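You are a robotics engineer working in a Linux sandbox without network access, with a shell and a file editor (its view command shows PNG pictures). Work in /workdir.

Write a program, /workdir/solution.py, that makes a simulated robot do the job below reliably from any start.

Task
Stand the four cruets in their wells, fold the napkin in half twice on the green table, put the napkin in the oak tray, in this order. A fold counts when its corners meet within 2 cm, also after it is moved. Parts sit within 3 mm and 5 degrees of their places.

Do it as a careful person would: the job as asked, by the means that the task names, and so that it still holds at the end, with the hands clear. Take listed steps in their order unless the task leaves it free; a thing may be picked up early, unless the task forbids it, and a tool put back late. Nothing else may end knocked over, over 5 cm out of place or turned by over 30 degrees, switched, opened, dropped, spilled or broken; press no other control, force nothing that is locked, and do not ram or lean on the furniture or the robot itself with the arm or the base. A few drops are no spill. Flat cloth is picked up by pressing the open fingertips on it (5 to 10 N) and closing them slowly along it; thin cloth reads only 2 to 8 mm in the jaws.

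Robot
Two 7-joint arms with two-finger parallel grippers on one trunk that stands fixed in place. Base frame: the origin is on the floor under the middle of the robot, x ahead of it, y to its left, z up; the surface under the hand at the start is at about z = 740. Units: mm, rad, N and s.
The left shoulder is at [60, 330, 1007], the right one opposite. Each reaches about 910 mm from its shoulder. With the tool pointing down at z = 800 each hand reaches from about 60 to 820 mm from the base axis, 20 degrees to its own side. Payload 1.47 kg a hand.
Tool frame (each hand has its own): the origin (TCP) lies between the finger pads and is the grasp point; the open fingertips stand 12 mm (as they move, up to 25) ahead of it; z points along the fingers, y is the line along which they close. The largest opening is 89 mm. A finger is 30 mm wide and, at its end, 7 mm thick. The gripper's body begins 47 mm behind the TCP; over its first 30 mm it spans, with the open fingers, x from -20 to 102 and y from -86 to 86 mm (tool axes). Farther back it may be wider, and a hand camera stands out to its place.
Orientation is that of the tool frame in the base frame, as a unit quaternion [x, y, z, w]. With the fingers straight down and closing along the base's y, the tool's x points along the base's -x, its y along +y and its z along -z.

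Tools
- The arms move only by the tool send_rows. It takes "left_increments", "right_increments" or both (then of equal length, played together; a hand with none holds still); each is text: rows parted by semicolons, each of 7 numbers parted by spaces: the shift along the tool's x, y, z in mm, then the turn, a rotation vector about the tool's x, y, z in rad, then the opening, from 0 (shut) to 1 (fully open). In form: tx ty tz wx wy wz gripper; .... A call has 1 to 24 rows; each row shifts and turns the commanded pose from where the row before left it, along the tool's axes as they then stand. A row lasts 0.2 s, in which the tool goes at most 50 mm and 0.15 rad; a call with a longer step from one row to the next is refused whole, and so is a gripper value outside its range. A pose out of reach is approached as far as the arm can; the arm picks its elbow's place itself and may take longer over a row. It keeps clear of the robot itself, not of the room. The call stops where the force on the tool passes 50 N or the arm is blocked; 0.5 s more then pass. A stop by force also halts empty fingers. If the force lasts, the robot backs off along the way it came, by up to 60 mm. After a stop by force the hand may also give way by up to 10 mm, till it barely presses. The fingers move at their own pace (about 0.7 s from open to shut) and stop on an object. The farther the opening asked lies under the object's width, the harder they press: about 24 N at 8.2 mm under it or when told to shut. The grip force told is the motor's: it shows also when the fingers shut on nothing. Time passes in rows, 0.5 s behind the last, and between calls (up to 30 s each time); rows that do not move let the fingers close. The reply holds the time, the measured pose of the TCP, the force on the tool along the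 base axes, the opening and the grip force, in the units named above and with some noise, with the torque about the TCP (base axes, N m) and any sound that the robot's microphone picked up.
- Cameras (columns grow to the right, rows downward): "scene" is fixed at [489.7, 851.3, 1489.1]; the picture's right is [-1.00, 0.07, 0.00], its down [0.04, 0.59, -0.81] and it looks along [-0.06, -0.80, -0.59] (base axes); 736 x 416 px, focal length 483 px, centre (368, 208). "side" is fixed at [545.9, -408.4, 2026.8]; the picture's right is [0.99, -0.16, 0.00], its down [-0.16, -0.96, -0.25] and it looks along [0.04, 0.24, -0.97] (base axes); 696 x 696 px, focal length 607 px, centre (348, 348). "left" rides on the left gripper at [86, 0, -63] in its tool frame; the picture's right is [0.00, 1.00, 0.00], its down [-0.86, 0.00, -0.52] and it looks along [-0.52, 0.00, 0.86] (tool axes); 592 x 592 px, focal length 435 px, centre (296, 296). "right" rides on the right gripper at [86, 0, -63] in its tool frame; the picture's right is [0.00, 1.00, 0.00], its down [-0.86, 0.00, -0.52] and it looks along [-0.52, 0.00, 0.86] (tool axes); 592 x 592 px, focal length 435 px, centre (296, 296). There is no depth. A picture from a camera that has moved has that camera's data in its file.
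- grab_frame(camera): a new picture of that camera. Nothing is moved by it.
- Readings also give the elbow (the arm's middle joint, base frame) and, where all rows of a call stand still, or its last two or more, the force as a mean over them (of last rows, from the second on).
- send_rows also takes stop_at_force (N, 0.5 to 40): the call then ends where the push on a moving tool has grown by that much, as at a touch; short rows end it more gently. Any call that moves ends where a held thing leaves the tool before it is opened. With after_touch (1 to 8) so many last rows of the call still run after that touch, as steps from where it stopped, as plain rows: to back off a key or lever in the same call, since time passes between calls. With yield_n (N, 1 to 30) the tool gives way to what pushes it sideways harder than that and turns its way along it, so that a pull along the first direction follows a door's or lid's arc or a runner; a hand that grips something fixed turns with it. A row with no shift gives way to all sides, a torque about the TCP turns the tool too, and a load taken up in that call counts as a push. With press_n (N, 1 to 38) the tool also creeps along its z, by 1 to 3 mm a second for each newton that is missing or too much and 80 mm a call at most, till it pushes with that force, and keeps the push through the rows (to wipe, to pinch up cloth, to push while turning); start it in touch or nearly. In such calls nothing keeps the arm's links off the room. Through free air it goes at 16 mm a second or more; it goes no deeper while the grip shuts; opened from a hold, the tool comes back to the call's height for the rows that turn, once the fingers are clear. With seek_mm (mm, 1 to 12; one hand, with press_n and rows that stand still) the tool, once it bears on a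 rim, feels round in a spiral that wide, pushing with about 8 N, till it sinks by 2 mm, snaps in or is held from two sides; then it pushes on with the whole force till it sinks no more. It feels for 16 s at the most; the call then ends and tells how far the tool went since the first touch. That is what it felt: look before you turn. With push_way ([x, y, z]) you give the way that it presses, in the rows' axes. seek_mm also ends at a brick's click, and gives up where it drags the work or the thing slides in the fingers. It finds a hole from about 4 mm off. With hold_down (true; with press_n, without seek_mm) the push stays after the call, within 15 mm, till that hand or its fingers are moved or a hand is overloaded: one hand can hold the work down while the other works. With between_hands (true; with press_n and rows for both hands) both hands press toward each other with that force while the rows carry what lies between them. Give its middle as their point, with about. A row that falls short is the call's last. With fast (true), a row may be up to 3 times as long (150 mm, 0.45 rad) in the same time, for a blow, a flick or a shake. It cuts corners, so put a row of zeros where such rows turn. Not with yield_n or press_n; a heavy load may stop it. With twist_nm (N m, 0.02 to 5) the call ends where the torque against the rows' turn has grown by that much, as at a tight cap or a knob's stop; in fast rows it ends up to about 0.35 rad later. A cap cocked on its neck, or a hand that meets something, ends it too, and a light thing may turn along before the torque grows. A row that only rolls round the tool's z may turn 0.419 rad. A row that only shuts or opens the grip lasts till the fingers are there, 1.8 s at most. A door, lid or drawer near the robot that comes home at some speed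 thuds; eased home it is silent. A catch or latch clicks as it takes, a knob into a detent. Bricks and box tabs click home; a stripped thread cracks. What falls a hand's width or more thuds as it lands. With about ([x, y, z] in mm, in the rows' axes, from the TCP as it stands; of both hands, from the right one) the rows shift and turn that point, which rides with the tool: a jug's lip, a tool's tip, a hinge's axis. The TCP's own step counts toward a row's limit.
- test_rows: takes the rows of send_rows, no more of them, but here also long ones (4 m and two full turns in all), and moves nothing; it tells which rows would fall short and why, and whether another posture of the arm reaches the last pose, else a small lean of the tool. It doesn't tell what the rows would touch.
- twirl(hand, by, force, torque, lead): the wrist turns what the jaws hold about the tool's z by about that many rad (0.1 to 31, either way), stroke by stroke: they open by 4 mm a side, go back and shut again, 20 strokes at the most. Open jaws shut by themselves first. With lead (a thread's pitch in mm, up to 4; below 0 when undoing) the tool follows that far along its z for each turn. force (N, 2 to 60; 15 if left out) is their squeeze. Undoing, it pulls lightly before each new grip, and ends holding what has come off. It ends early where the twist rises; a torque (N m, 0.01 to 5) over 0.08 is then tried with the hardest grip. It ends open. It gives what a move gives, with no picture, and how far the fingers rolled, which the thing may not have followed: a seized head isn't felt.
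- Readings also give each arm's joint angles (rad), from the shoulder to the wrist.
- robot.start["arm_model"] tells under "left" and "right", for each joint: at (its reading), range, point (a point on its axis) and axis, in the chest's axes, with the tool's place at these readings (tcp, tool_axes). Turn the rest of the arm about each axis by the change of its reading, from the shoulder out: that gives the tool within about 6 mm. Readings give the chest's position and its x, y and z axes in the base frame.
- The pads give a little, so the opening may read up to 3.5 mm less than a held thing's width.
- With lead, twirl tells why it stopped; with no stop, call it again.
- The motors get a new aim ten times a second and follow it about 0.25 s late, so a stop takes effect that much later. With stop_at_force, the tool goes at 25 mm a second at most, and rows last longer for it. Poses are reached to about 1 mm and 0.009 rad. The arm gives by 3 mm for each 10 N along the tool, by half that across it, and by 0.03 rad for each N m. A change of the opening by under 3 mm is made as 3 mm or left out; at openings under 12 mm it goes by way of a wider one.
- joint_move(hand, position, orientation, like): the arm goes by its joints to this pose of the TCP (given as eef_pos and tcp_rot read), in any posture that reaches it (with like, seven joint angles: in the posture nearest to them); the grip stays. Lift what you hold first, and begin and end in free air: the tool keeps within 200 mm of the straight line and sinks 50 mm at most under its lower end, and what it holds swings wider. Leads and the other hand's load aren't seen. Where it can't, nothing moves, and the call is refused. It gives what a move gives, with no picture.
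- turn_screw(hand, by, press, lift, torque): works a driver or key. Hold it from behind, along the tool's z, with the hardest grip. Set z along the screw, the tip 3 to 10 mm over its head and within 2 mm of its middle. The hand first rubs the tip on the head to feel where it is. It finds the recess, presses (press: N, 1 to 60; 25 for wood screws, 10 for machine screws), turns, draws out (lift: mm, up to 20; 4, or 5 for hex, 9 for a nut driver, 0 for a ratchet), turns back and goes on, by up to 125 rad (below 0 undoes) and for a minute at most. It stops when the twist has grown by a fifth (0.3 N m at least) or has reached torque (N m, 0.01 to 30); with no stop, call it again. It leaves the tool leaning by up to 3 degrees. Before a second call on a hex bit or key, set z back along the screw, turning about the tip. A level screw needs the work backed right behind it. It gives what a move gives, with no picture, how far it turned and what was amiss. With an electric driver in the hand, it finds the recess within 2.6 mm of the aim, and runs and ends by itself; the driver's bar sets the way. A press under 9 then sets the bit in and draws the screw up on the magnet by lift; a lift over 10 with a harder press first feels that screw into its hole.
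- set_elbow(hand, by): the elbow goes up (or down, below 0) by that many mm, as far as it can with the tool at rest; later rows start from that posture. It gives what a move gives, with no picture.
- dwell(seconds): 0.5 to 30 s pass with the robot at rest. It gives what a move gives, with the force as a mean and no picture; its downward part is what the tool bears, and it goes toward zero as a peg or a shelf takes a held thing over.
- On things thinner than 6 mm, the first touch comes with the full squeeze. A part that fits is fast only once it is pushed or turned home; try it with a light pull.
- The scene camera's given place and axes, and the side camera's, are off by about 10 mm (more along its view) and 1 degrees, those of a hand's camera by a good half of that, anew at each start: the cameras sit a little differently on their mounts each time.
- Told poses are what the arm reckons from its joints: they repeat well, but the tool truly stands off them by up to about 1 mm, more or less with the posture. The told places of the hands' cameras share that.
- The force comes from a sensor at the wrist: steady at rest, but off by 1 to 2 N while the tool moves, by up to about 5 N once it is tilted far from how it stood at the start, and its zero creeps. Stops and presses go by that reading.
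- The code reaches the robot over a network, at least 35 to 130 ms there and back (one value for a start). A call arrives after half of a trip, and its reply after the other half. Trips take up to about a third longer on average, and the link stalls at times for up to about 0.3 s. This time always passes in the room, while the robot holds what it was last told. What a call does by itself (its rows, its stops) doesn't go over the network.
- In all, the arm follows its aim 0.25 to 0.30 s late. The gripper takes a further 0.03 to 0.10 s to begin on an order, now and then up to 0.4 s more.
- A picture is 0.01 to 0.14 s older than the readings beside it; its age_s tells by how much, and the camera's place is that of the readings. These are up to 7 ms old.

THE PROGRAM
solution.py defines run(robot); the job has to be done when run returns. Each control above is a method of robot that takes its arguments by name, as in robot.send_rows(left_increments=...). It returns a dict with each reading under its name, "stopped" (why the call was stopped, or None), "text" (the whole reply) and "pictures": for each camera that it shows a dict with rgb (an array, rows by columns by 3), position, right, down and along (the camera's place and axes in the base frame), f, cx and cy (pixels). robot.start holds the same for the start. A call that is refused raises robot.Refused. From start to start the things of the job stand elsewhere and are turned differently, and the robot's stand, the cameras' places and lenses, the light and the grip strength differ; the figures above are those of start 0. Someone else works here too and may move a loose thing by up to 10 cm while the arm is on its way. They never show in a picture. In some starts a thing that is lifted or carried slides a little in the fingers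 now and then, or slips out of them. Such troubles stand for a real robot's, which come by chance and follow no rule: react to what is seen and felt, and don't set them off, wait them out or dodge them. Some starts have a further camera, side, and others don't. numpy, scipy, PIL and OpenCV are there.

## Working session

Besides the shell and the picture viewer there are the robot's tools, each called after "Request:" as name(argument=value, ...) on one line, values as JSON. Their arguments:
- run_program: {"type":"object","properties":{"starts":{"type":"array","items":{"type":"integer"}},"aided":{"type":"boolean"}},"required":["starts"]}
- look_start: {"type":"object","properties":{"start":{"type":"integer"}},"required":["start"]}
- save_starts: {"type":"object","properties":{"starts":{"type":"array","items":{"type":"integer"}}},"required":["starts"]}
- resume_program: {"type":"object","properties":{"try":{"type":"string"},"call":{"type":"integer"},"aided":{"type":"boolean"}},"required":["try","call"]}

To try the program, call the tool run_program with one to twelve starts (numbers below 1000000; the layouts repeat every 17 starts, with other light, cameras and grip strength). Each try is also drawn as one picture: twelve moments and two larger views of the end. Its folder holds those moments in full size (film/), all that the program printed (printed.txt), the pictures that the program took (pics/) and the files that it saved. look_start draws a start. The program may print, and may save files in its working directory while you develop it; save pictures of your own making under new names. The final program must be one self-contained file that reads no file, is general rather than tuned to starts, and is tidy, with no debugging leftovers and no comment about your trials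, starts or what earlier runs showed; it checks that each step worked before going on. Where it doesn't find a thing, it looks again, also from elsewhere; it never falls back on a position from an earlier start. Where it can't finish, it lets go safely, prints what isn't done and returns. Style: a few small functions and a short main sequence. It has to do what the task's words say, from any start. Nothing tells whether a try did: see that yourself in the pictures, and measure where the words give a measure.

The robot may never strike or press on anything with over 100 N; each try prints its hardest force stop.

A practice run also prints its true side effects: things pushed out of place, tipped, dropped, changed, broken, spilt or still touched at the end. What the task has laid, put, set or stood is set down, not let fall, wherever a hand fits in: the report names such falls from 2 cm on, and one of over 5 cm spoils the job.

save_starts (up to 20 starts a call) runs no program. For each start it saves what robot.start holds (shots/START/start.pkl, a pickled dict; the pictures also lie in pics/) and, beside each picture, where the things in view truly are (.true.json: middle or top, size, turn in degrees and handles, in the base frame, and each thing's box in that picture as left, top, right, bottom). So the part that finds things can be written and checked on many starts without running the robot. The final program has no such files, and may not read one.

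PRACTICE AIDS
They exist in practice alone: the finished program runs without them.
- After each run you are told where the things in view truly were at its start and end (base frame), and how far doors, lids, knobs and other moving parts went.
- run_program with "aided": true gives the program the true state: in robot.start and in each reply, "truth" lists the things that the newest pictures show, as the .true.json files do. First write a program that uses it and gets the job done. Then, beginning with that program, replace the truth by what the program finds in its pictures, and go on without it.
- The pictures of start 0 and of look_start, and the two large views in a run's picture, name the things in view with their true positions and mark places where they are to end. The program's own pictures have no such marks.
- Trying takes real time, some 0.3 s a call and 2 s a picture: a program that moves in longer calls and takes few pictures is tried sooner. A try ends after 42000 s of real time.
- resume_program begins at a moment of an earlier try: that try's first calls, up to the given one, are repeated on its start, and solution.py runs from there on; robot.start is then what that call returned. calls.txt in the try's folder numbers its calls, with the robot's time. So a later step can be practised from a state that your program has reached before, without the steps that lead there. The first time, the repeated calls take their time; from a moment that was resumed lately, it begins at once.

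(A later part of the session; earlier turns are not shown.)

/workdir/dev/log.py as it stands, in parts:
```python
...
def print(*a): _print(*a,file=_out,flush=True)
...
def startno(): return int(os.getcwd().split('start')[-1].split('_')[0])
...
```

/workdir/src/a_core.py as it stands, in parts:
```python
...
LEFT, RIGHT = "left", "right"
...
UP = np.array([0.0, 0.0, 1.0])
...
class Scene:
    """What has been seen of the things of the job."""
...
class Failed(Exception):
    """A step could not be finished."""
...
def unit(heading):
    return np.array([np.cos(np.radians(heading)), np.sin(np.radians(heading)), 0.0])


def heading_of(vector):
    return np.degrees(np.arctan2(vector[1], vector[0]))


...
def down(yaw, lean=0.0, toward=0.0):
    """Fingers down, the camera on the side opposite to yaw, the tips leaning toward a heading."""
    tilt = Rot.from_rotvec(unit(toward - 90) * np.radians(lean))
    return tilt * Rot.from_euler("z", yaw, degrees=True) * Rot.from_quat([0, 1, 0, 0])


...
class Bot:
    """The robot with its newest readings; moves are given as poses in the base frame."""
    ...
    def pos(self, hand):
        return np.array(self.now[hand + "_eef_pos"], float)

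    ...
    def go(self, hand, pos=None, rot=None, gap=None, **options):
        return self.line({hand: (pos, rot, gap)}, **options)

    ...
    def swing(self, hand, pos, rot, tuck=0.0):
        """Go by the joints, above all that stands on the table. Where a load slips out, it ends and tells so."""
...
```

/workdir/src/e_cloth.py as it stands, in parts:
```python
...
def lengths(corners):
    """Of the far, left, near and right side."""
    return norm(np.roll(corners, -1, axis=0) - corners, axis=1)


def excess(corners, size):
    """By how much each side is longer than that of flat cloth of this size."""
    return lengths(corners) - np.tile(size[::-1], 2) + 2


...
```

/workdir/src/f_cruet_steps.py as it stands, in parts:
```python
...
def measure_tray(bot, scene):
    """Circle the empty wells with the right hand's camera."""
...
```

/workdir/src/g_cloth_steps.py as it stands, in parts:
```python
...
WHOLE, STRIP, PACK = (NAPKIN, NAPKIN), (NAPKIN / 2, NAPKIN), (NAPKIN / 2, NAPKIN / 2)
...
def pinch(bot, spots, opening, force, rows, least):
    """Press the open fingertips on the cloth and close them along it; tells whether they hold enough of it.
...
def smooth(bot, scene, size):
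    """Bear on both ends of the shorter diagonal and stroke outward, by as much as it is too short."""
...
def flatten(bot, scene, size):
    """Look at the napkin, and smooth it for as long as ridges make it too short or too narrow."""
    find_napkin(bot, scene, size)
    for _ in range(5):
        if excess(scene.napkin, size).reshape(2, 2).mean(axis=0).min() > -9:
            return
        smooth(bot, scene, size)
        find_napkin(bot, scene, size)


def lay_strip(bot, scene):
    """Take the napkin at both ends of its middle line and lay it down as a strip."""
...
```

```bash
cd /workdir && cat src/a_core.py src/e_cloth.py
```

```text
"""Stand four cruets in their wells, fold the napkin in half twice and lay it in the tray."""
from dataclasses import dataclass, field, replace

import cv2
import numpy as np
from scipy.optimize import least_squares
from scipy.spatial.transform import Rotation as Rot

LEFT, RIGHT = "left", "right"
SIDE = {LEFT: 1, RIGHT: -1}
OTHER = {LEFT: RIGHT, RIGHT: LEFT}
SHOULDER = {LEFT: np.array([60.0, 330.0]), RIGHT: np.array([60.0, -330.0])}
REACH = 685.0           # from the shoulder, with the fingers pointing down
OPEN = 88.9
TABLE = 740.0
ALOFT = TABLE + 175     # at this height a hand and its load clear all that stands on the table
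PARK = {LEFT: ((380, 560, 1020), 90, 0), RIGHT: ((500, -230, 1080), -90, 90)}      # place, yaw, tuck
UP = np.array([0.0, 0.0, 1.0])
norm = np.linalg.norm

TRAY_SIZE = 320.0, 240.0
RIM, FLOOR = TABLE + 24, TABLE + 8      # top of the tray; floor of its wells and of its compartment
WELLS_AHEAD = 120.0                     # of the tray's middle
COMPARTMENT_AHEAD = -36.0
NAPKIN = 340.0


@dataclass(frozen=True)
class Cruet:
    name: str
    colour: str
    radius: float
    shoulder: float     # height up to which it has that radius
    top: float          # radius of its cap or cork
    height: float
    well: float         # place of its well in the row

    @property
    def shaker(self):
        return self.name.endswith("shaker")


CRUETS = (Cruet("salt shaker", "white", 14.0, 58.0, 10.0, 62.0, 97.0),
          Cruet("pepper shaker", "black", 17.0, 62.0, 13.0, 66.0, 42.0),
          Cruet("vinegar cruet", "red", 20.5, 49.5, 9.1, 90.5, -19.0),
          Cruet("oil cruet", "yellow", 24.0, 49.5, 9.1, 90.5, -87.0))


@dataclass
class Scene:
    """What has been seen of the things of the job."""
    tray: np.ndarray = None                         # x, y, yaw
    feet: dict = field(default_factory=dict)        # of the cruets that wait their turn
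    left_at: dict = field(default_factory=dict)     # where a hand last had to do with each cruet
    table: object = None                            # a view of the table between the arms
    napkin: np.ndarray = None                       # corners of its outline
    straight: float = 0.0                           # share of that outline that runs straight from corner to corner


class Failed(Exception):
    """A step could not be finished."""


# ---------------------------------------------------------------- geometry (mm, degrees)

def unit(heading):
    return np.array([np.cos(np.radians(heading)), np.sin(np.radians(heading)), 0.0])


def heading_of(vector):
    return np.degrees(np.arctan2(vector[1], vector[0]))


def wrap(angle):
    return (angle + 180) % 360 - 180


def at(point, z):
    return np.array([point[0], point[1], z], float)


def down(yaw, lean=0.0, toward=0.0):
    """Fingers down, the camera on the side opposite to yaw, the tips leaning toward a heading."""
    tilt = Rot.from_rotvec(unit(toward - 90) * np.radians(lean))
    return tilt * Rot.from_euler("z", yaw, degrees=True) * Rot.from_quat([0, 1, 0, 0])


def tip(gap):
    """How far the fingertips stand ahead of the TCP at an opening."""
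    return np.sqrt(55 ** 2 - (gap / 2 - 9) ** 2) - 30


# ---------------------------------------------------------------- motion

class Bot:
    """The robot with its newest readings; moves are given as poses in the base frame."""

    def __init__(self, robot):
        self.robot = robot
        self.now = dict(robot.start)
        self.asked = {hand: min(OPEN, self.gap(hand)) for hand in SIDE}
        self.mount = {hand: np.zeros(6) for hand in SIDE}

    def pos(self, hand):
        return np.array(self.now[hand + "_eef_pos"], float)

    def rot(self, hand):
        return Rot.from_quat(self.now[hand + "_tcp_rot"])

    def gap(self, hand):
        return self.now[hand + "_finger_gap"]

    def call(self, tool, **args):
        reply = getattr(self.robot, tool)(**args)
        self.now.update(reply)
        return reply.get("stopped")

    def look(self, hand):
        self.call("grab_frame", camera=hand)
        return View(self.now["pictures"][hand], self.mount[hand])

    def play(self, paths, **options):
        """Run {hand: [(position, rotation, opening), ...]}; gives why it was stopped, or None."""
        last = {hand: (self.pos(hand), self.rot(hand)) for hand in paths}
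        for first in range(0, len(next(iter(paths.values()))), 24):
            args = {}
            for hand, path in paths.items():
                rows = []
                for pos, rot, gap in path[first:first + 24]:
                    back = last[hand][1].inv()
                    row = [*back.apply(pos - last[hand][0]), *(back * rot).as_rotvec(), gap / OPEN]
                    rows.append(" ".join(f"{value:.4f}" for value in row))
                    last[hand], self.asked[hand] = (pos, rot), gap
                args[hand + "_increments"] = ";".join(rows)
            stopped = self.call("send_rows", **args, **options)
            if stopped:
                return stopped
        return None

    def line(self, goals, step=35.0, **options):
        """Go straight to {hand: (position, rotation, opening)}; None leaves a part as it is."""
        legs, rows = {}, 1
        for hand, (pos, rot, gap) in goals.items():
            shift = np.zeros(3) if pos is None else pos - self.pos(hand)
            turn = np.zeros(3) if rot is None else (rot * self.rot(hand).inv()).as_rotvec()
            legs[hand] = shift, turn, self.asked[hand] if gap is None else gap
            rows = max(rows, int(np.ceil(max(norm(shift) / step, norm(turn) / 0.13))))
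        return self.play({hand: [(self.pos(hand) + shift * t, Rot.from_rotvec(turn * t) * self.rot(hand), gap)
                                 for t in np.arange(1, rows + 1) / rows]
                          for hand, (shift, turn, gap) in legs.items()}, **options)

    def go(self, hand, pos=None, rot=None, gap=None, **options):
        return self.line({hand: (pos, rot, gap)}, **options)

    def grip(self, hands, gaps, **options):
        return self.play({hand: [(self.pos(hand), self.rot(hand), gap) for gap in gaps] for hand in hands}, **options)

    def arm(self, hand, joints):
        """The TCP, the tool's axes and the elbow at these joint angles."""
        model = self.robot.start["arm_model"][hand]
        turn, shift, points = np.eye(3), np.array(self.robot.start["chest position"], float), []
        for point, axis, angle in zip(model["point"], model["axis"], np.subtract(joints, model["at"])):
            points.append(turn @ point + shift)
            turn = turn @ cv2.Rodrigues(np.multiply(axis, angle / norm(axis)))[0]
            shift = points[-1] - turn @ point
        return turn @ model["tcp"] + shift, turn @ np.transpose(model["tool_axes"]), points[3]

    def posture(self, hand, pos, rot, tuck):
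        """Joint angles for a pose, with the elbow tucked in by that much toward the other arm."""
        bearing = heading_of(pos[:2] - SHOULDER[hand])
        inward = unit(bearing - 90 * SIDE[hand])[:2]
        roll = wrap(SIDE[hand] * (heading_of(rot.apply([1, 0, 0])) - bearing))
        swivel = tuck / 150
        usual = np.array([np.radians(-SIDE[hand] * bearing) + swivel, 0.5, -swivel, 1.8, 0, 1, np.radians(roll)])

        def misfit(joints):
            tcp, axes, elbow = self.arm(hand, joints)
            return np.r_[tcp - pos, 300 * cv2.Rodrigues(rot.as_matrix() @ axes.T)[0].ravel(),
                         0.05 * ((elbow[:2] - SHOULDER[hand]) @ inward - tuck), joints - usual]
        lowest = np.where((np.arange(7) == 1) & (tuck != 0), 0.05, -np.inf)
        joints = least_squares(misfit, usual, bounds=(lowest, np.inf), max_nfev=40).x
        return np.radians(wrap(np.degrees(joints)))

    def legs(self, hand, pos, rot, tuck):
        """Poses and postures on the way to a pose: the joints turn evenly, unless the tool would dip or stray."""
        postures = np.array(self.now[hand + "_joint angles"]), self.posture(hand, pos, rot, tuck)
        count, legs = int(np.abs(postures[1] - postures[0])[:6].max() / 0.5) + 2, []
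        for point, like in zip(np.linspace(self.pos(hand), pos, count)[1:-1], np.linspace(*postures, count)[1:-1]):
            tcp, axes, _ = self.arm(hand, like)
            safe = tcp[2] > ALOFT + 20 and norm((tcp - point)[:2]) < 110
            legs.append((tcp, Rot.from_matrix(axes), like) if safe else (point, down(heading_of(-axes[:, 0])), like))
        return legs + [(pos, rot, postures[1])]

    def swing(self, hand, pos, rot, tuck=0.0):
        """Go by the joints, above all that stands on the table. Where a load slips out, it ends and tells so."""
        if self.pos(hand)[2] < ALOFT - 15:
            self.go(hand, at(self.pos(hand), ALOFT))
        for point, turned, like in self.legs(hand, np.array(pos, float), rot, tuck):
            try:
                stopped = self.call("joint_move", hand=hand, position=point.tolist(),
                                    orientation=turned.as_quat().tolist(), like=like.tolist())
            except self.robot.Refused:
                stopped = self.go(hand, point, turned)
            if stopped and "left the tool" not in stopped:
                raise Failed(f"the {hand} arm met something on its way")
            if stopped:
                return stopped
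        return None

    def park(self, hand):
        """Get this hand out of the other one's way."""
        pos, yaw, tuck = PARK[hand]
        if SIDE[hand] * (self.pos(hand)[1] - pos[1]) < -10 or self.pos(hand)[2] < ALOFT - 15:
            self.swing(hand, pos, down(yaw), tuck)

    def look_from(self, hand, pos, yaw, tuck=0.0):
        self.park(OTHER[hand])
        self.swing(hand, pos, down(yaw), tuck)
        return self.look(hand)


def cloth_outline(corners, z):
    """Points along the sides of a four-cornered piece of cloth, and their normals."""
    corners = np.c_[np.reshape(corners, (4, 2)), np.full(4, z)]
    sides = np.roll(corners, -1, axis=0) - corners
    points = corners[:, None] + sides[:, None] * np.linspace(0.04, 0.96, 30)[:, None]
    return points.reshape(-1, 3), np.repeat(np.cross(sides, UP) / norm(sides, axis=1, keepdims=True), 30, axis=0)


def lengths(corners):
    """Of the far, left, near and right side."""
    return norm(np.roll(corners, -1, axis=0) - corners, axis=1)


def excess(corners, size):
    """By how much each side is longer than that of flat cloth of this size."""
    return lengths(corners) - np.tile(size[::-1], 2) + 2


def fit_cloth(view, size, z):
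    """Corners (far right, far left, near left, near right) of blue cloth of about this size, or None;
    and the share of the straight lines between them that its edges follow."""
    def blue(colours):
        return np.clip(1.3 * colours[..., 2] - colours[..., 1] - 0.3 * np.median(view.image[..., 2]), -0.4, 0.3)
    score, (*middle, yaw) = spot_rectangle(view, blue, size, z, np.arange(-45, 45, 3))
    if score < 0.12:
        return None, 0.0
    guess = [middle + (unit(yaw) * size[0] * ahead + unit(yaw + 90) * size[1] * left)[:2] / 2
             for ahead, left in ((1, -1), (1, 1), (-1, 1), (-1, -1))]
    corners, share = fit([view], lambda _, values: cloth_outline(values, z), np.ravel(guess), 12.0, (14, 8, 4, 3))
    return np.c_[corners.reshape(4, 2), np.full(4, z)], share


def spot_cloth(view, size, z):
    """The best outline of cloth that lies flat, or else is shortened by a ridge along or across it."""
    best = -np.inf, None, 0.0
    for ridge in ((0, 0), (25, 0), (0, 25)):
        corners, share = fit_cloth(view, np.subtract(size, ridge), z)
        merit = -np.inf if corners is None else share - excess(corners, size).max() / 200 - sum(ridge) / 800
        if merit > best[0]:
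            best = merit, corners, share
    return best[1:]
```

```bash
cd /workdir && cat dev/e25.py; cat tools/build.sh; cat dev/log.py; cat tools/cl.sh
```

```text
def _run(robot):
    k=[3516,3518,3521,3523,3525,3527,3528,3530,3533,3535,3538,3540].index(startno())
    bot,scene=Bot(robot),Scene(); measure_tray(bot,scene)
    dent=k%2==0
    if dent:
        t,depth,way=[(0.5,45,-70),(0.3,35,-90),(0.7,50,-60),(0.5,30,-110),(0.6,60,-90),(0.4,45,-50)][k//2]
        print('V dent',t,depth,way)
        find_napkin(bot,scene,WHOLE); fr,fl,nl,nr=scene.napkin
        p=at(nl+(fl-nl)*t+unit(-90)*10,TABLE+1)
        bot.swing(RIGHT,at(p,ALOFT),down(90+180),60)
        bear_on(bot,{RIGHT:(p,down(270))},0,5)
        bot.go(RIGHT,bot.pos(RIGHT)+unit(way)*depth,step=10,press_n=5)
        bot.go(RIGHT,at(bot.pos(RIGHT),ALOFT)); bot.grip([RIGHT],[OPEN])
    else: print('V miss')
    real=globals()['pinch']; n={46:int(dent),48:0}
    def fake(b,sp,o,f,r,l):
        n[o]+=1
        return real(b,sp,o,f,r,{LEFT:99,RIGHT:99} if n[o]==1 else l)
    globals()['pinch']=fake
    try: fold_once(bot,scene); fold_again(bot,scene)
    except Failed as e: print('Stopped',e)
#!/bin/bash
cd /workdir; cat src/*.py > solution.py; for f in "$@"; do cat dev/$f.py >> solution.py; done; python3 -m py_compile solution.py && wc -l solution.py


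# ======== dev
import time, os, json, sys, traceback
_out=open('log.txt','w'); _print=print
def print(*a): _print(*a,file=_out,flush=True)
np.set_printoptions(precision=1,suppress=True,linewidth=200)
_calls=[0]; _T0=time.time(); _truth=[None]; META=[]; K={}; _B=[None]; _stack=[]; _minel=[0]
def startno(): return int(os.getcwd().split('start')[-1].split('_')[0])
_call=Bot.call
def _logged(self,tool,**args):
    _B[0]=self
    try: st=_call(self,tool,**args)
    except Exception as e:
        _calls[0]+=1; print('  #',_calls[0],'REFUSED',tool,str(e)[:200]); raise
    _calls[0]+=1; r=self.now
    if tool=='grab_frame':
        h=args['camera']; _truth[0]=r.get('truth')
        for t in _truth[0] or []:
            if 'centre' in t: K[t['name']]=t
        META.append(dict(call=_calls[0],hand=h,tag='/'.join(_stack),pos=r[h+'_eef_pos'],rot=r[h+'_tcp_rot'],gap=self.gap(h),truth=_truth[0],mount=self.mount[h].tolist())); json.dump(META,open('meta.json','w'))
    else:
        ex=[l[:110] for l in r['text'].split('\n') if not l.startswith(('left_','right_','chest','time_s','head pan')) and 'joints allow' not in l and 'stops so far' not in l and 'hardest press' not in l and not('as much as was asked' in l and _stack[-1] in('sink','set_down','put_fallen:sal','put_fallen:pep','put_fallen:vin','put_fallen:oil'))]
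        if ex: print('  #',_calls[0],r.get('time_s'),_stack[-1:],ex,'ST=%s'%str(st)[:60] if st else '')
        _print(_calls[0],r['time_s'],_stack[-1:],tool,*['%s %s F %s gap %s %s el %s q %s'%(h[0],r[h+'_eef_pos'],r[h+'_force'],r[h+'_finger_gap'],r[h+'_grasp_force'],[int(x) for x in r[h+'_elbow']],[round(x,1) for x in r[h+'_joint angles']]) for h in SIDE if h+'_increments' in args or args.get('hand')==h],file=_all,flush=True)
    return st
_all=open('all.txt','w')
Bot.call=_logged
def _nap():
    t=K.get('napkin')
    if not t: return ''
    c=np.array(t['own_corners']); d=lambda i,j:norm(c[i]-c[j])
    return 'TRUE pairs %.0f %.0f all %.0f top %.0f %s'%(d(0,3),d(1,2),max(d(i,j) for i in range(4) for j in range(4)),t['top_z'],c[:,:2].astype(int).tolist())
def _cr(c):
    t=K.get(c.name); return None if t is None else (np.array(t['centre'])-UP*c.height/2).round(1),t and t['tilt']
def _watch(name,report=None):
    if name not in globals(): return
    f=globals()[name]
    def g(*a,**k):
        _stack.append(name+''.join(':'+x.name[:3] for x in a if isinstance(x,Cruet)) if name not in('sink','set_down') else name)
        try: r=f(*a,**k)
        finally: _stack.pop()
        if report:
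            try: print('%d t%.0f'%(_calls[0],_B[0].now['time_s']),name,*report(r,*a))
            except Exception as e: print('report',name,repr(e))
        return r
    globals()[name]=g
def _tray(s): return s.tray.round(1), K.get('oak tray') and (s.tray-np.r_[K['oak tray']['centre'][:2],K['oak tray']['yaw']+90]).round(1)
_watch('find_tray',lambda r,b,s:_tray(s)); _watch('measure_tray',lambda r,b,s:(*_tray(s),b.mount[RIGHT]))
_watch('survey_cruets',lambda r,b,s:(b.mount[LEFT],*[(c.name[:3],(s.feet[c]-(_cr(c)[0] if c.name in K else 0))[:2].round(1).tolist()) for c in s.feet]))
_watch('approach',lambda r,b,s,c,h:(c.name[:3],h,r,s.feet.get(c),*_cr(c)))
_watch('take',lambda r,b,s,c,h:(c.name[:3],h,r,b.gap(h),None if r is None else (foot_held(b,h,r)-_cr(c)[0])[:2]))
_watch('set_down',lambda r,b,s,c,h,*a:(s.feet.get(c),))
_watch('secure',lambda r,b,h,c,hold:(r,) if r else (r,b.gap(h),b.now[h+'_grasp_force'],b.pos(h),*_cr(c)))
_watch('sink',lambda r,b,w,l,f:(r,'hold',l,'z %.1f'%(foot_held(b,RIGHT,l)[2]-FLOOR),'xy',(foot_held(b,RIGHT,l)-w)[:2],'el',b.now['right_elbow']))
_watch('insert',lambda r,b,s,c,h:(c.name[:3],r,*(((_cr(c)[0]-well_of(np.r_[K['oak tray']['centre'][:2],K['oak tray']['yaw']+90],c)),_cr(c)[1]) if c.name in K else ())))
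_watch('stands_in',lambda r,v,c,w:(c.name[:3],r))
_watch('spot_cloth',lambda r,v,s,z:(None,) if r[0] is None else (r[0][:,:2].round().astype(int).tolist(),lengths(r[0]).round(),'%.2f'%r[1],_nap()))
_watch('squeeze',lambda r,b,sp,*a:[(h[0],b.gap(h),b.now[h+'_grasp_force']) for h in sp]); _watch('is_neat',lambda r,*a:(r,))
_watch('spot_fallen',lambda r,v,c,p:(c.name[:3],None if r[0] is None else r,*_cr(c))); _watch('take_fallen',lambda r,b,c,h,p,ro:(h,r,b.gap(h),b.now[h+'_joint angles'])); _watch('put_fallen',lambda r,b,c,h,p,ro:(h,r,p))
for _n in('seen_in_well','look_around','carry','seat','find_cruet','lay','find_napkin','stand_cruets','fold_once','fold_again','put_in_tray','let_go','pinch','release','bear_on','lay_strip','lay_pack','take_pack'): _watch(_n)
_watch('smooth',lambda *a:('SM',))
STEPS=tuple((globals()[f.__name__],n) for f,n in STEPS)
_run=run
def run(robot):
    try: _run(robot)
    except Exception: print(traceback.format_exc())
    print('END real %.0f'%(time.time()-_T0),'t',_B[0].now['time_s'],_nap())
#!/bin/bash
for d in $(ls -d runs/$1_* | sort); do echo "== ${d#*start} $(grep -E "^V |squeeze|smooth SM|spot_cloth|is_neat|Stopped|Error|  #|The cruets" $d/log.txt | sed -E "s/^[0-9]+ t[0-9]+ //; s/ top [0-9]+ \[\[.*//; s/TRUE pairs/T/; s/spot_cloth \[\[.*\]\] \[/[/; s/squeeze//; s/\('[lr]', ([0-9.]+), [0-9.]+\)/\1/g; s/\. / /g; s/is_neat True/ok/; s/smooth //" | cut -c1-${2:-100} | tr '\n' ';')"; done
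```

```bash
cd /workdir && cp -r src src_bak_039 && python3 - <<'E'
p='src/g_cloth_steps.py'
s=open(p).read()
s=s.replace('''        if excess(scene.napkin, size).reshape(2, 2).mean(axis=0).min() > -9:
            return
        smooth(bot, scene, size)
''','''        if excess(scene.napkin, size).reshape(2, 2).mean(axis=0).min() > (-13 if size == WHOLE else -9):
            return
        if scene.straight < 0.4:
            raise Failed("the napkin is too rumpled to be smoothed")
        smooth(bot, scene, size)
''')
open(p,'w').write(s)
E
for d in runs/039_start*; do echo "${d#*start}: $(grep -E 'spot_cloth' $d/log.txt | sed -E 's/.*\] ([01]\.[0-9]+) .*/\1/' | tr '\n' ' ') $(grep -E 'Stopped' $d/log.txt)"; done
```

```text
3516: 0.88 0.56 0.62 0.57 0.55 0.75 0.72 0.82 0.98 0.95 0.91 0.95  
3518: 0.89 0.93 0.96 0.93 0.94 0.86 0.96 0.96  
3521: 0.90 0.82 0.78 0.84 0.81 0.93 0.92 0.81 0.86 0.74 0.83 0.84  Stopped the corners of the second fold do not meet
3523: 0.85 0.89 0.94 0.89 0.97 0.84 0.93 0.97  
3525: 0.89 0.78 0.84 0.87 1.00 0.90 0.92 0.96  
3527: 0.88 0.88 0.94 0.88 0.95 0.78 0.93 0.96  
3528: 0.89 0.82 0.76 0.84 0.93 0.88 0.78 0.89 0.93 0.92 0.88 0.83 0.93 0.92 0.97 0.93  
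3530: 0.90 0.88 0.97 0.88 0.93 0.82 0.93 0.96  
3533: 0.88 0.63 0.66 0.33 0.23 0.32 0.32 0.26 0.34 0.30 0.34 0.31 0.29 0.33 0.25 0.31 0.25 0.22 0.23 0.27 0.24 0.23 0.27 0.28 0.28 0.21  Stopped the fingers get no hold of the napkin
3535: 0.89 0.94 0.94 0.85 0.87 0.91 0.94 0.88 0.86 0.82 0.86 0.86 0.87 0.86 0.90 0.88 0.89 0.83  Stopped the fingers do not get hold of both layers of the napkin
3538: 0.88 0.65 0.86 0.78 0.96 0.95 0.87 0.90 0.95  
3540: 0.84 0.84 1.00 0.97 0.96 0.94 0.90 0.95 0.88 0.92 0.85 0.88 0.86 0.81 0.76 0.84  Stopped the fingers do not get hold of both layers of the napkin
```

```bash
cd /workdir && for s in 3521 3523 3530; do d=runs/039_start$s; echo "== $s $(grep -E "^V |squeeze|smooth SM|spot_cloth|is_neat|Stopped|Error" $d/log.txt | sed -E "s/^[0-9]+ t[0-9]+ //; s/ top [0-9]+ \[\[.*//; s/TRUE pairs/T/; s/spot_cloth \[\[.*\]\] \[/[/; s/squeeze//; s/\('[lr]', ([0-9.]+), [0-9.]+\)/\1/g; s/\. / /g; s/is_neat True/ok/; s/smooth //" | cut -c1-60 | tr '\n' ';')"; done; grep -l Stopped runs/039_*/log.txt
```

```text
== 3521 V dent 0.3 35 -90;[325 337 332 340.] 0.90 T 339 336 all 475;[334 341 291 339.] 0.82 T 339 331 all 468;SM;[337 322 302 319.] 0.78 T 334 325 all 468;SM;[329 315 333 335.] 0.84 T 333 330 all 478;SM;[335 315 320 336.] 0.81 T 334 333 all 479;SM;[336 329 332 333.] 0.93 T 334 336 all 480; 2.1 2.1;[337 165 341 175.] 0.92 T 7 6 all 341;ok; 1.6 3.9;[320 162 318 172.] 0.81 T 3 10 all 317;SM;[337 169 340 158.] 0.86 T 3 4 all 339; 2.1 2.1;[323 156 326 171.] 0.74 T 7 35 all 326;SM;[338 151 340 170.] 0.83 T 4 36 all 339; 3.2 3.2;[170 201 196 161.] 0.84 T 28 48 all 50;is_neat False;Stopped the corners of the second fold do not meet;
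== 3523 V miss;[325 339 332 341.] 0.85 T 339 335 all 475;SM;[335 334 329 338.] 0.89 T 336 338 all 478; 1.9 1.9;[335 314 334 319.] 0.94 T 317 317 all 465;SM;[336 328 334 339.] 0.89 T 338 333 all 479; 1.9 1.9;[336 167 341 170.] 0.97 T 4 5 all 341;ok; 3.2 4.3;[325 164 320 171.] 0.84 T 2 4 all 319;SM;[339 166 339 169.] 0.93 T 2 3 all 338; 3.2 3.5;[170 169 172 167.] 0.97 T 11 2 all 11;ok;
== 3530 V miss;[326 337 331 340.] 0.90 T 338 335 all 475;SM;[330 331 334 336.] 0.88 T 336 337 all 479; 2.0 2.0;[333 314 334 319.] 0.97 T 318 317 all 467;SM;[334 324 333 337.] 0.88 T 337 333 all 478; 2.0 2.0;[337 167 341 171.] 0.93 T 5 3 all 341;ok; 2.8 3.6;[325 167 321 169.] 0.82 T 3 3 all 320;SM;[338 165 339 169.] 0.93 T 4 3 all 339; 2.8 3.9;[169 169 171 168.] 0.96 T 11 2 all 15;ok;
runs/039_start3521/log.txt
runs/039_start3533/log.txt
runs/039_start3535/log.txt
runs/039_start3540/log.txt
```

```bash
cd /workdir && cat > dev/e26.py <<'E'


def _run(robot):
    k=[3516,3518,3521,3523,3525,3527,3528,3530,3533,3535,3538,3540].index(startno())
    bot,scene=Bot(robot),Scene(); measure_tray(bot,scene)
    flatten(bot,scene,WHOLE)
    sk=[2.5,-2.5][k//6]
    scene.napkin=scene.napkin+np.array([[sk,0,0],[-sk,0,0],[-sk,0,0],[sk,0,0]])
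    if not lay_strip(bot,scene): print('V nostrip'); return
    V=[('base',{}),('F24',dict(F=24)),('lean22',dict(lean=22)),('far10',dict(far=10)),('open64',dict(o=64)),('far14F22',dict(far=14,F=22))]
    for i in range(6):
        name,v=V[(i+k)%6]
        flatten(bot,scene,STRIP)
        print('V',name)
        F,lean,fl,o=v.get('F',16),v.get('lean',14),v.get('far',0),v.get('o',48)
        far_right, far_left, near_left, near_right = scene.napkin
        yaw = heading_of(far_left + near_left - far_right - near_right) - 90
        middle, half = scene.napkin.mean(axis=0), np.mean(lengths(scene.napkin)[1::2]) / 2
        far, near = middle + unit(yaw) * (half - 18)+UP*2.5*fl/14, middle - unit(yaw) * (half - 16.5) + UP * 2.5*lean/14
        spots = {LEFT: (far, down(yaw + 180,fl,yaw+180), 0), RIGHT: (near, down(yaw, lean, yaw), 0)}
        bot.swing(LEFT, far + [30, 200, 190], down(yaw + 180), -180)
        bot.swing(RIGHT, near + UP * 130, down(yaw), -35)
        bot.go(LEFT, far + UP * 130)
        pinch(bot, spots, o, F, 6, {LEFT: 99, RIGHT: 99})
        bot.go(LEFT, bot.pos(LEFT) + [0, 350, 30])
E
grep -n "far" dev/e1[4-6].py | head -20
```

```text
dev/e14.py:12:        far=rng.random()<.4 or bot.pos(hand)[1]>scene.tray[1]+660 or bot.pos(hand)[0]>690 or bot.pos(hand)[0]<scene.tray[0]-120
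dev/e14.py:13:        goal=on_tray(scene.tray,rng.uniform(-90,60),rng.uniform(200,400) if hand==RIGHT else 480,790) if far else bot.pos(hand)
dev/e14.py:14:        bot.go(hand,at(bot.pos(hand),ALOFT if far else 810))
dev/e14.py:15:        if far: bot.go(hand,at(goal,ALOFT))
dev/e16.py:10:    far=rng.random()<.4 or bot.pos(hand)[1]>scene.tray[1]+660 or bot.pos(hand)[0]>690 or bot.pos(hand)[0]<scene.tray[0]-120
dev/e16.py:11:    goal=on_tray(scene.tray,rng.uniform(-90,60),rng.uniform(250,400) if hand==RIGHT else 480,790) if far else bot.pos(hand)
dev/e16.py:12:    bot.go(hand,at(bot.pos(hand),ALOFT if far else 810))
dev/e16.py:13:    if far: bot.go(hand,at(goal,ALOFT))
```

```bash
cd /workdir && tools/build.sh log e26
```

```text
1291 solution.py
```

Request:
run_program(starts=[3516,3518,3521,3523,3525,3527,3528,3530,3533,3535,3538,3540], aided=true)

```text
start 3516: the program ran to its end; ended at 404 s after 198 calls; force stops 0; side effects: none; picture: runs/040_start3516/film.png
truly, at the start (base frame, mm): salt shaker middle [550.0, 281.0, 771.0], turned -129.0 degrees; pepper shaker middle [653.0, 342.0, 773.0], turned 91.0 degrees; vinegar cruet middle [408.0, 330.0, 785.0], turned 124.0 degrees; oil cruet middle [737.0, 279.0, 785.0], turned -90.0 degrees; napkin middle [521.0, 6.0, 741.0], its own corners [[701.0, -150.0, 741.0], [675.0, 186.0, 741.0], [341.0, 160.0, 741.0], [363.0, -170.0, 741.0]], 100% lying open; green table top [695.0, -33.0, 740.0], turned 90.0 degrees; oak tray top [474.0, -330.0, 748.0], turned 90.0 degrees; oak tray middle [510.0, -330.0, 752.0], turned -90.0 degrees
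truly, at the end (base frame, mm): salt shaker middle [550.0, 281.0, 771.0], turned -129.0 degrees; pepper shaker middle [653.0, 342.0, 773.0], turned 91.0 degrees; vinegar cruet middle [408.0, 330.0, 785.0], turned 124.0 degrees; oil cruet middle [737.0, 279.0, 785.0], turned -90.0 degrees; napkin middle [513.0, -20.0, 748.0], its own corners [[417.0, -104.0, 741.0], [480.0, 131.0, 741.0], [471.0, 123.0, 741.0], [417.0, -106.0, 741.0]], 35% lying open; green table top [695.0, -33.0, 740.0], turned 90.0 degrees; oak tray top [474.0, -330.0, 748.0], turned 90.0 degrees; oak tray middle [510.0, -330.0, 752.0], turned -90.0 degrees

start 3518: the program ran to its end; ended at 525 s after 284 calls; force stops 0; side effects: none; picture: runs/040_start3518/film.png
truly, at the start (base frame, mm): salt shaker middle [389.0, 217.0, 771.0], turned 177.0 degrees; pepper shaker middle [458.0, 300.0, 773.0], turned -67.0 degrees; vinegar cruet middle [601.0, 383.0, 785.0], turned -100.0 degrees; oil cruet middle [683.0, 265.0, 785.0], turned 56.0 degrees; napkin middle [578.0, 68.0, 742.0], its own corners [[768.0, -73.0, 741.0], [723.0, 249.0, 741.0], [390.0, 204.0, 740.0], [432.0, -116.0, 741.0]], 98% lying open; green table top [745.0, -33.0, 740.0], turned 90.0 degrees; oak tray top [524.0, -330.0, 748.0], turned 90.0 degrees; oak tray middle [560.0, -330.0, 752.0], turned -90.0 degrees
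truly, at the end (base frame, mm): salt shaker middle [389.0, 217.0, 771.0], turned 177.0 degrees; pepper shaker middle [458.0, 300.0, 773.0], turned -67.0 degrees; vinegar cruet middle [601.0, 383.0, 785.0], turned -100.0 degrees; oil cruet middle [683.0, 265.0, 785.0], turned 56.0 degrees; napkin middle [514.0, 16.0, 742.0], its own corners [[381.0, -96.0, 741.0], [493.0, 191.0, 741.0], [482.0, 184.0, 741.0], [382.0, -96.0, 742.0]], 48% lying open; green table top [745.0, -33.0, 740.0], turned 90.0 degrees; oak tray top [524.0, -330.0, 748.0], turned 90.0 degrees; oak tray middle [560.0, -330.0, 752.0], turned -90.0 degrees

start 3521: the program ran to its end; ended at 480 s after 257 calls; force stops 0; side effects: none; picture: runs/040_start3521/film.png
truly, at the start (base frame, mm): salt shaker middle [296.0, 328.0, 771.0], turned -48.0 degrees; pepper shaker middle [296.0, 390.0, 773.0], turned -177.0 degrees; vinegar cruet middle [480.0, 376.0, 785.0], turned 64.0 degrees; oil cruet middle [706.0, 302.0, 785.0], turned 84.0 degrees; napkin middle [445.0, 82.0, 741.0], its own corners [[636.0, -60.0, 741.0], [586.0, 273.0, 741.0], [254.0, 222.0, 741.0], [300.0, -105.0, 741.0]], 100% lying open; green table top [595.0, 17.0, 740.0], turned 90.0 degrees; oak tray top [374.0, -280.0, 748.0], turned 90.0 degrees; oak tray middle [410.0, -280.0, 752.0], turned -90.0 degrees
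truly, at the end (base frame, mm): salt shaker middle [296.0, 328.0, 771.0], turned -48.0 degrees; pepper shaker middle [296.0, 390.0, 773.0], turned -177.0 degrees; vinegar cruet middle [480.0, 376.0, 785.0], turned 64.0 degrees; oil cruet middle [706.0, 302.0, 785.0], turned 84.0 degrees; napkin middle [512.0, 37.0, 742.0], its own corners [[401.0, -100.0, 741.0], [457.0, 192.0, 741.0], [461.0, 205.0, 741.0], [401.0, -89.0, 742.0]], 48% lying open; green table top [595.0, 17.0, 740.0], turned 90.0 degrees; oak tray top [374.0, -280.0, 748.0], turned 90.0 degrees; oak tray middle [410.0, -280.0, 752.0], turned -90.0 degrees; tray leaflet middle [816.0, -183.0, 873.0], turned -99.0 degrees

start 3523: the program ran to its end; ended at 478 s after 259 calls; force stops 0; side effects: none; picture: runs/040_start3523/film.png
truly, at the start (base frame, mm): salt shaker middle [575.0, 254.0, 771.0], turned 114.0 degrees; pepper shaker middle [456.0, 369.0, 773.0], turned 58.0 degrees; vinegar cruet middle [427.0, 229.0, 785.0], turned -125.0 degrees; oil cruet middle [605.0, 356.0, 785.0], turned -62.0 degrees; napkin middle [563.0, 6.0, 741.0], its own corners [[766.0, -120.0, 741.0], [689.0, 205.0, 741.0], [362.0, 130.0, 741.0], [435.0, -193.0, 741.0]], 100% lying open; green table top [745.0, -33.0, 740.0], turned 90.0 degrees; oak tray top [524.0, -330.0, 748.0], turned 90.0 degrees; oak tray middle [560.0, -330.0, 752.0], turned -90.0 degrees
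truly, at the end (base frame, mm): salt shaker middle [575.0, 254.0, 771.0], turned 114.0 degrees; pepper shaker middle [456.0, 369.0, 773.0], turned 58.0 degrees; vinegar cruet middle [427.0, 229.0, 785.0], turned -125.0 degrees; oil cruet middle [605.0, 356.0, 785.0], turned -62.0 degrees; napkin middle [535.0, 14.0, 742.0], its own corners [[432.0, -131.0, 741.0], [481.0, 183.0, 741.0], [478.0, 185.0, 742.0], [432.0, -128.0, 741.0]], 48% lying open; green table top [745.0, -33.0, 740.0], turned 90.0 degrees; oak tray top [524.0, -330.0, 748.0], turned 90.0 degrees; oak tray middle [560.0, -330.0, 752.0], turned -90.0 degrees

start 3525: the program ran to its end; ended at 477 s after 261 calls; force stops 0; side effects: none; picture: runs/040_start3525/film.png
truly, at the start (base frame, mm): salt shaker middle [663.0, 227.0, 771.0], turned 57.0 degrees; pepper shaker middle [487.0, 255.0, 773.0], turned 172.0 degrees; vinegar cruet middle [361.0, 366.0, 785.0], turned -7.0 degrees; oil cruet middle [251.0, 401.0, 785.0], turned -129.0 degrees; napkin middle [408.0, 55.0, 741.0], its own corners [[592.0, -96.0, 741.0], [558.0, 238.0, 741.0], [224.0, 204.0, 741.0], [254.0, -125.0, 741.0]], 100% lying open; green table top [595.0, -33.0, 740.0], turned 90.0 degrees; oak tray top [374.0, -330.0, 748.0], turned 90.0 degrees; oak tray middle [410.0, -330.0, 752.0], turned -90.0 degrees; tray leaflet middle [780.0, -297.0, 873.0], turned -95.0 degrees
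truly, at the end (base frame, mm): salt shaker middle [663.0, 227.0, 771.0], turned 57.0 degrees; pepper shaker middle [487.0, 255.0, 773.0], turned 172.0 degrees; vinegar cruet middle [361.0, 366.0, 785.0], turned -7.0 degrees; oil cruet middle [251.0, 401.0, 785.0], turned -129.0 degrees; napkin middle [492.0, 15.0, 742.0], its own corners [[392.0, -128.0, 741.0], [432.0, 180.0, 741.0], [429.0, 181.0, 742.0], [390.0, -117.0, 742.0]], 48% lying open; green table top [595.0, -33.0, 740.0], turned 90.0 degrees; oak tray top [374.0, -330.0, 748.0], turned 90.0 degrees; oak tray middle [410.0, -330.0, 752.0], turned -90.0 degrees

start 3527: the program ran to its end; ended at 479 s after 266 calls; force stops 0; side effects: none; picture: runs/040_start3527/film.png
truly, at the start (base frame, mm): salt shaker middle [315.0, 330.0, 771.0], turned -113.0 degrees; pepper shaker middle [484.0, 406.0, 773.0], turned 5.0 degrees; vinegar cruet middle [437.0, 273.0, 785.0], turned 61.0 degrees; oil cruet middle [549.0, 380.0, 785.0], turned -164.0 degrees; napkin middle [428.0, 4.0, 741.0], its own corners [[613.0, -146.0, 741.0], [577.0, 188.0, 741.0], [243.0, 152.0, 741.0], [275.0, -177.0, 741.0]], 100% lying open; green table top [595.0, -33.0, 740.0], turned 90.0 degrees; oak tray middle [410.0, -330.0, 752.0], turned -90.0 degrees; tray leaflet middle [802.0, -276.0, 873.0], turned -79.0 degrees
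truly, at the end (base frame, mm): salt shaker middle [315.0, 330.0, 771.0], turned -113.0 degrees; pepper shaker middle [484.0, 406.0, 773.0], turned 5.0 degrees; vinegar cruet middle [437.0, 273.0, 785.0], turned 61.0 degrees; oil cruet middle [549.0, 380.0, 785.0], turned -164.0 degrees; napkin middle [509.0, 4.0, 743.0], its own corners [[403.0, -127.0, 741.0], [452.0, 161.0, 741.0], [451.0, 162.0, 742.0], [403.0, -126.0, 742.0]], 45% lying open; green table top [595.0, -33.0, 740.0], turned 90.0 degrees; oak tray middle [410.0, -330.0, 752.0], turned -90.0 degrees

start 3528: the program ran to its end; ended at 479 s after 257 calls; force stops 0; side effects: none; picture: runs/040_start3528/film.png
truly, at the start (base frame, mm): salt shaker middle [593.0, 268.0, 771.0], turned 111.0 degrees; pepper shaker middle [343.0, 316.0, 773.0], turned -168.0 degrees; vinegar cruet middle [490.0, 387.0, 785.0], turned 0.0 degrees; oil cruet middle [766.0, 340.0, 785.0], turned -51.0 degrees; napkin middle [447.0, 63.0, 741.0], its own corners [[642.0, -75.0, 741.0], [583.0, 256.0, 741.0], [254.0, 198.0, 741.0], [307.0, -129.0, 741.0]], 100% lying open; green table top [645.0, -33.0, 740.0], turned 90.0 degrees; oak tray top [424.0, -330.0, 748.0], turned 90.0 degrees; oak tray middle [460.0, -330.0, 752.0], turned -90.0 degrees
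truly, at the end (base frame, mm): salt shaker middle [593.0, 268.0, 771.0], turned 111.0 degrees; pepper shaker middle [343.0, 316.0, 773.0], turned -168.0 degrees; vinegar cruet middle [490.0, 387.0, 785.0], turned 0.0 degrees; oil cruet middle [766.0, 340.0, 785.0], turned -51.0 degrees; napkin middle [510.0, 6.0, 742.0], its own corners [[402.0, -134.0, 741.0], [466.0, 176.0, 741.0], [463.0, 176.0, 741.0], [403.0, -132.0, 742.0]], 47% lying open; green table top [645.0, -33.0, 740.0], turned 90.0 degrees; oak tray top [424.0, -330.0, 748.0], turned 90.0 degrees; oak tray middle [460.0, -330.0, 752.0], turned -90.0 degrees

start 3530: the program ran to its end; ended at 464 s after 257 calls; force stops 0; side effects: none; picture: runs/040_start3530/film.png
truly, at the start (base frame, mm): salt shaker middle [424.0, 228.0, 771.0], turned 151.0 degrees; pepper shaker middle [724.0, 218.0, 773.0], turned 13.0 degrees; vinegar cruet middle [520.0, 232.0, 785.0], turned 95.0 degrees; oil cruet middle [713.0, 292.0, 785.0], turned -131.0 degrees; napkin middle [518.0, 11.0, 741.0], its own corners [[707.0, -134.0, 741.0], [661.0, 200.0, 741.0], [329.0, 154.0, 741.0], [371.0, -174.0, 741.0]], 100% lying open; green table top [695.0, -33.0, 740.0], turned 90.0 degrees; oak tray top [474.0, -330.0, 748.0], turned 90.0 degrees; oak tray middle [510.0, -330.0, 752.0], turned -90.0 degrees
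truly, at the end (base frame, mm): salt shaker middle [424.0, 228.0, 771.0], turned 151.0 degrees; pepper shaker middle [724.0, 218.0, 773.0], turned 13.0 degrees; vinegar cruet middle [520.0, 232.0, 785.0], turned 95.0 degrees; oil cruet middle [713.0, 292.0, 785.0], turned -131.0 degrees; napkin middle [512.0, 9.0, 742.0], its own corners [[406.0, -134.0, 741.0], [461.0, 182.0, 741.0], [460.0, 180.0, 741.0], [405.0, -127.0, 742.0]], 49% lying open; green table top [695.0, -33.0, 740.0], turned 90.0 degrees; oak tray top [474.0, -330.0, 748.0], turned 90.0 degrees; oak tray middle [510.0, -330.0, 752.0], turned -90.0 degrees

start 3533: the program ran to its end; ended at 510 s after 271 calls; force stops 0; side effects: none; picture: runs/040_start3533/film.png
truly, at the start (base frame, mm): salt shaker middle [550.0, 281.0, 771.0], turned -129.0 degrees; pepper shaker middle [653.0, 342.0, 773.0], turned 91.0 degrees; vinegar cruet middle [408.0, 330.0, 785.0], turned 124.0 degrees; oil cruet middle [737.0, 279.0, 785.0], turned -90.0 degrees; napkin middle [521.0, 6.0, 741.0], its own corners [[701.0, -150.0, 741.0], [675.0, 186.0, 741.0], [341.0, 160.0, 741.0], [363.0, -170.0, 741.0]], 100% lying open; green table top [695.0, -33.0, 740.0], turned 90.0 degrees; oak tray top [474.0, -330.0, 748.0], turned 90.0 degrees; oak tray middle [510.0, -330.0, 752.0], turned -90.0 degrees; tray leaflet middle [841.0, -302.0, 873.0], turned -93.0 degrees
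truly, at the end (base frame, mm): salt shaker middle [550.0, 281.0, 771.0], turned -129.0 degrees; pepper shaker middle [653.0, 342.0, 773.0], turned 91.0 degrees; vinegar cruet middle [408.0, 330.0, 785.0], turned 124.0 degrees; oil cruet middle [737.0, 279.0, 785.0], turned -90.0 degrees; napkin middle [515.0, 14.0, 742.0], its own corners [[396.0, -118.0, 741.0], [476.0, 184.0, 741.0], [477.0, 187.0, 741.0], [397.0, -113.0, 742.0]], 48% lying open; green table top [695.0, -33.0, 740.0], turned 90.0 degrees; oak tray top [474.0, -330.0, 748.0], turned 90.0 degrees; oak tray middle [510.0, -330.0, 752.0], turned -90.0 degrees

start 3535: the program ran to its end; ended at 516 s after 275 calls; force stops 0; side effects: none; picture: runs/040_start3535/film.png
truly, at the start (base frame, mm): salt shaker middle [389.0, 217.0, 771.0], turned 177.0 degrees; pepper shaker middle [458.0, 300.0, 773.0], turned -67.0 degrees; vinegar cruet middle [601.0, 382.0, 785.0], turned -100.0 degrees; oil cruet middle [683.0, 264.0, 785.0], turned 56.0 degrees; napkin middle [578.0, 68.0, 742.0], its own corners [[768.0, -73.0, 741.0], [723.0, 249.0, 741.0], [390.0, 204.0, 740.0], [432.0, -116.0, 741.0]], 98% lying open; green table top [745.0, -33.0, 740.0], turned 90.0 degrees; oak tray top [524.0, -330.0, 748.0], turned 90.0 degrees; oak tray middle [560.0, -330.0, 752.0], turned -90.0 degrees
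truly, at the end (base frame, mm): salt shaker middle [389.0, 217.0, 771.0], turned 177.0 degrees; pepper shaker middle [458.0, 300.0, 773.0], turned -67.0 degrees; vinegar cruet middle [601.0, 382.0, 785.0], turned -100.0 degrees; oil cruet middle [683.0, 265.0, 785.0], turned 56.0 degrees; napkin middle [540.0, 7.0, 742.0], its own corners [[429.0, -137.0, 741.0], [508.0, 185.0, 741.0], [501.0, 177.0, 741.0], [428.0, -132.0, 742.0]], 48% lying open; green table top [745.0, -33.0, 740.0], turned 90.0 degrees; oak tray top [524.0, -330.0, 748.0], turned 90.0 degrees; oak tray middle [560.0, -330.0, 752.0], turned -90.0 degrees

start 3538: the program ran to its end; ended at 386 s after 205 calls; force stops 0; side effects: none; picture: runs/040_start3538/film.png
truly, at the start (base frame, mm): salt shaker middle [296.0, 328.0, 771.0], turned -48.0 degrees; pepper shaker middle [296.0, 390.0, 773.0], turned -177.0 degrees; vinegar cruet middle [480.0, 376.0, 785.0], turned 64.0 degrees; oil cruet middle [706.0, 302.0, 785.0], turned 84.0 degrees; napkin middle [445.0, 82.0, 741.0], its own corners [[636.0, -60.0, 741.0], [586.0, 273.0, 741.0], [254.0, 222.0, 741.0], [300.0, -105.0, 741.0]], 100% lying open; green table top [595.0, 17.0, 740.0], turned 90.0 degrees; oak tray top [374.0, -280.0, 748.0], turned 90.0 degrees; oak tray middle [410.0, -280.0, 752.0], turned -90.0 degrees
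truly, at the end (base frame, mm): salt shaker middle [296.0, 328.0, 771.0], turned -48.0 degrees; pepper shaker middle [296.0, 390.0, 773.0], turned -177.0 degrees; vinegar cruet middle [480.0, 376.0, 785.0], turned 64.0 degrees; oil cruet middle [706.0, 302.0, 785.0], turned 84.0 degrees; napkin middle [520.0, 35.0, 748.0], its own corners [[435.0, -62.0, 741.0], [473.0, 182.0, 741.0], [462.0, 172.0, 741.0], [435.0, -63.0, 741.0]], 35% lying open; oak tray top [374.0, -280.0, 748.0], turned 90.0 degrees; oak tray middle [410.0, -280.0, 752.0], turned -90.0 degrees; tray leaflet middle [816.0, -183.0, 873.0], turned -99.0 degrees

start 3540: the program ran to its end; ended at 491 s after 266 calls; force stops 0; side effects: none; picture: runs/040_start3540/film.png
truly, at the start (base frame, mm): salt shaker middle [575.0, 254.0, 771.0], turned 114.0 degrees; pepper shaker middle [456.0, 369.0, 773.0], turned 58.0 degrees; vinegar cruet middle [427.0, 229.0, 785.0], turned -125.0 degrees; oil cruet middle [605.0, 356.0, 785.0], turned -62.0 degrees; napkin middle [563.0, 6.0, 741.0], its own corners [[766.0, -120.0, 741.0], [689.0, 205.0, 741.0], [362.0, 130.0, 741.0], [435.0, -193.0, 741.0]], 100% lying open; green table top [745.0, -33.0, 740.0], turned 90.0 degrees; oak tray top [524.0, -330.0, 748.0], turned 90.0 degrees; oak tray middle [560.0, -330.0, 752.0], turned -90.0 degrees
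truly, at the end (base frame, mm): salt shaker middle [575.0, 254.0, 771.0], turned 114.0 degrees; pepper shaker middle [456.0, 369.0, 773.0], turned 58.0 degrees; vinegar cruet middle [427.0, 229.0, 785.0], turned -125.0 degrees; oil cruet middle [605.0, 356.0, 785.0], turned -62.0 degrees; napkin middle [531.0, -1.0, 743.0], its own corners [[415.0, -123.0, 741.0], [493.0, 158.0, 741.0], [492.0, 160.0, 742.0], [416.0, -120.0, 742.0]], 45% lying open; green table top [745.0, -33.0, 740.0], turned 90.0 degrees; oak tray top [524.0, -330.0, 748.0], turned 90.0 degrees; oak tray middle [560.0, -330.0, 752.0], turned -90.0 degrees
```

```bash
cd /workdir && python3 - <<'E'
import glob,re,collections
R=collections.defaultdict(list)
for d in sorted(glob.glob('runs/040_*')):
    v=None; out=[]; T=''
    for l in open(d+'/log.txt'):
        if l.startswith('V '): v=l.split()[1]
        if 'spot_cloth' in l:
            m=re.search(r'TRUE pairs (\d+) (\d+)',l); T=m and '%s/%s'%m.groups()
        if 'squeeze' in l and v:
            g=re.findall(r"'([lr])', ([\d.]+)",l); g=dict((a,float(b)) for a,b in g)
            R[v].append((g['l'],g['r'])); out.append('%s T%s %.1f/%.1f'%(v,T,g['l'],g['r']))
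        if 'Error' in l or 'Failed' in l: out.append(l.strip()[:60])
    print(d[-4:],' | '.join(out))
for v,a in R.items(): print(v,len(a),'good',sum(l>=2.25 and r>=3.2 for l,r in a),'R ok',sum(r>=3.2 for l,r in a),'L ok',sum(l>=2.25 for l,r in a),'L>=3.2',sum(l>=3.2 for l,r in a))
E
```

```text
3516 base T3/2 3.3/4.1 | F24 T4/2 3.3/1.9 | lean22 T7/2 3.0/4.1 | far10 T2/15 3.0/4.4 | open64 T2/11 3.7/3.3 | far14F22 T4/13 3.0/5.9
3518 F24 T4/6 2.9/2.5 | lean22 T1/6 2.9/4.0 | far10 T1/4 2.9/3.6 | open64 T1/11 2.5/3.2 | far14F22 T1/7 3.6/5.5 | base T1/4 3.2/3.2
3521 lean22 T3/2 3.7/3.7 | far10 T5/2 3.7/6.0 | open64 T4/2 3.2/12.0 | far14F22 T3/2 2.8/2.3 | base T5/3 2.1/2.1 | F24 T3/2 3.2/2.1
3523 far10 T4/4 2.7/5.1 | open64 T5/4 2.7/12.4 | far14F22 T5/4 3.5/3.5 | base T4/3 2.7/1.9 | F24 T3/3 3.2/3.5 | lean22 T1/4 3.2/3.2
3525 open64 T2/1 2.9/6.0 | far14F22 T3/2 3.9/5.7 | base T5/3 2.9/2.1 | F24 T6/9 2.9/2.3 | lean22 T12/4 3.1/2.1 | far10 T14/5 2.9/12.0
3527 far14F22 T4/2 3.2/4.0 | base T2/1 3.2/2.2 | F24 T6/3 3.2/3.6 | lean22 T7/4 2.9/2.5 | far10 T4/2 3.2/4.3 | open64 T1/1 12.2/10.4
3528 base T2/2 3.1/3.7 | F24 T3/1 2.7/2.7 | lean22 T3/1 2.7/4.8 | far10 T5/2 2.7/2.0 | open64 T3/1 12.9/3.7 | far14F22 T3/2 3.1/3.1
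3530 F24 T3/2 3.1/3.6 | lean22 T1/1 3.1/3.6 | far10 T1/2 2.8/3.6 | open64 T2/2 2.8/12.0 | far14F22 T1/1 2.8/2.5 | base T2/1 2.8/2.0
3533 lean22 T1/2 2.3/3.3 | far10 T3/2 2.3/3.6 | open64 T2/1 2.3/12.9 | far14F22 T2/1 3.3/3.3 | base T5/3 3.3/3.3 | F24 T4/3 2.3/2.6
3535 far10 T4/8 3.2/4.1 | open64 T2/3 3.2/9.2 | far14F22 T4/3 2.7/4.9 | base T2/2 2.4/3.2 | F24 T1/2 3.2/3.2 | lean22 T2/2 1.9/1.9
3538 open64 T2/2 2.9/2.4 | far14F22 T1/10 3.3/4.0 | base T3/8 7.3/3.5 | F24 T4/13 9.7/3.3 | lean22 T5/11 2.9/5.5 | far10 T1/9 2.9/7.3
3540 far14F22 T2/2 3.2/3.8 | base T1/2 3.5/3.8 | F24 T2/2 2.9/2.9 | lean22 T1/2 3.5/3.5 | far10 T1/3 4.5/8.0 | open64 T2/3 12.2/10.2
base 12 good 7 R ok 7 L ok 11 L>=3.2 6
F24 12 good 5 R ok 5 L ok 12 L>=3.2 6
lean22 12 good 9 R ok 9 L ok 11 L>=3.2 3
far10 12 good 11 R ok 11 L ok 12 L>=3.2 4
open64 12 good 11 R ok 11 L ok 12 L>=3.2 6
far14F22 12 good 9 R ok 9 L ok 12 L>=3.2 7
```

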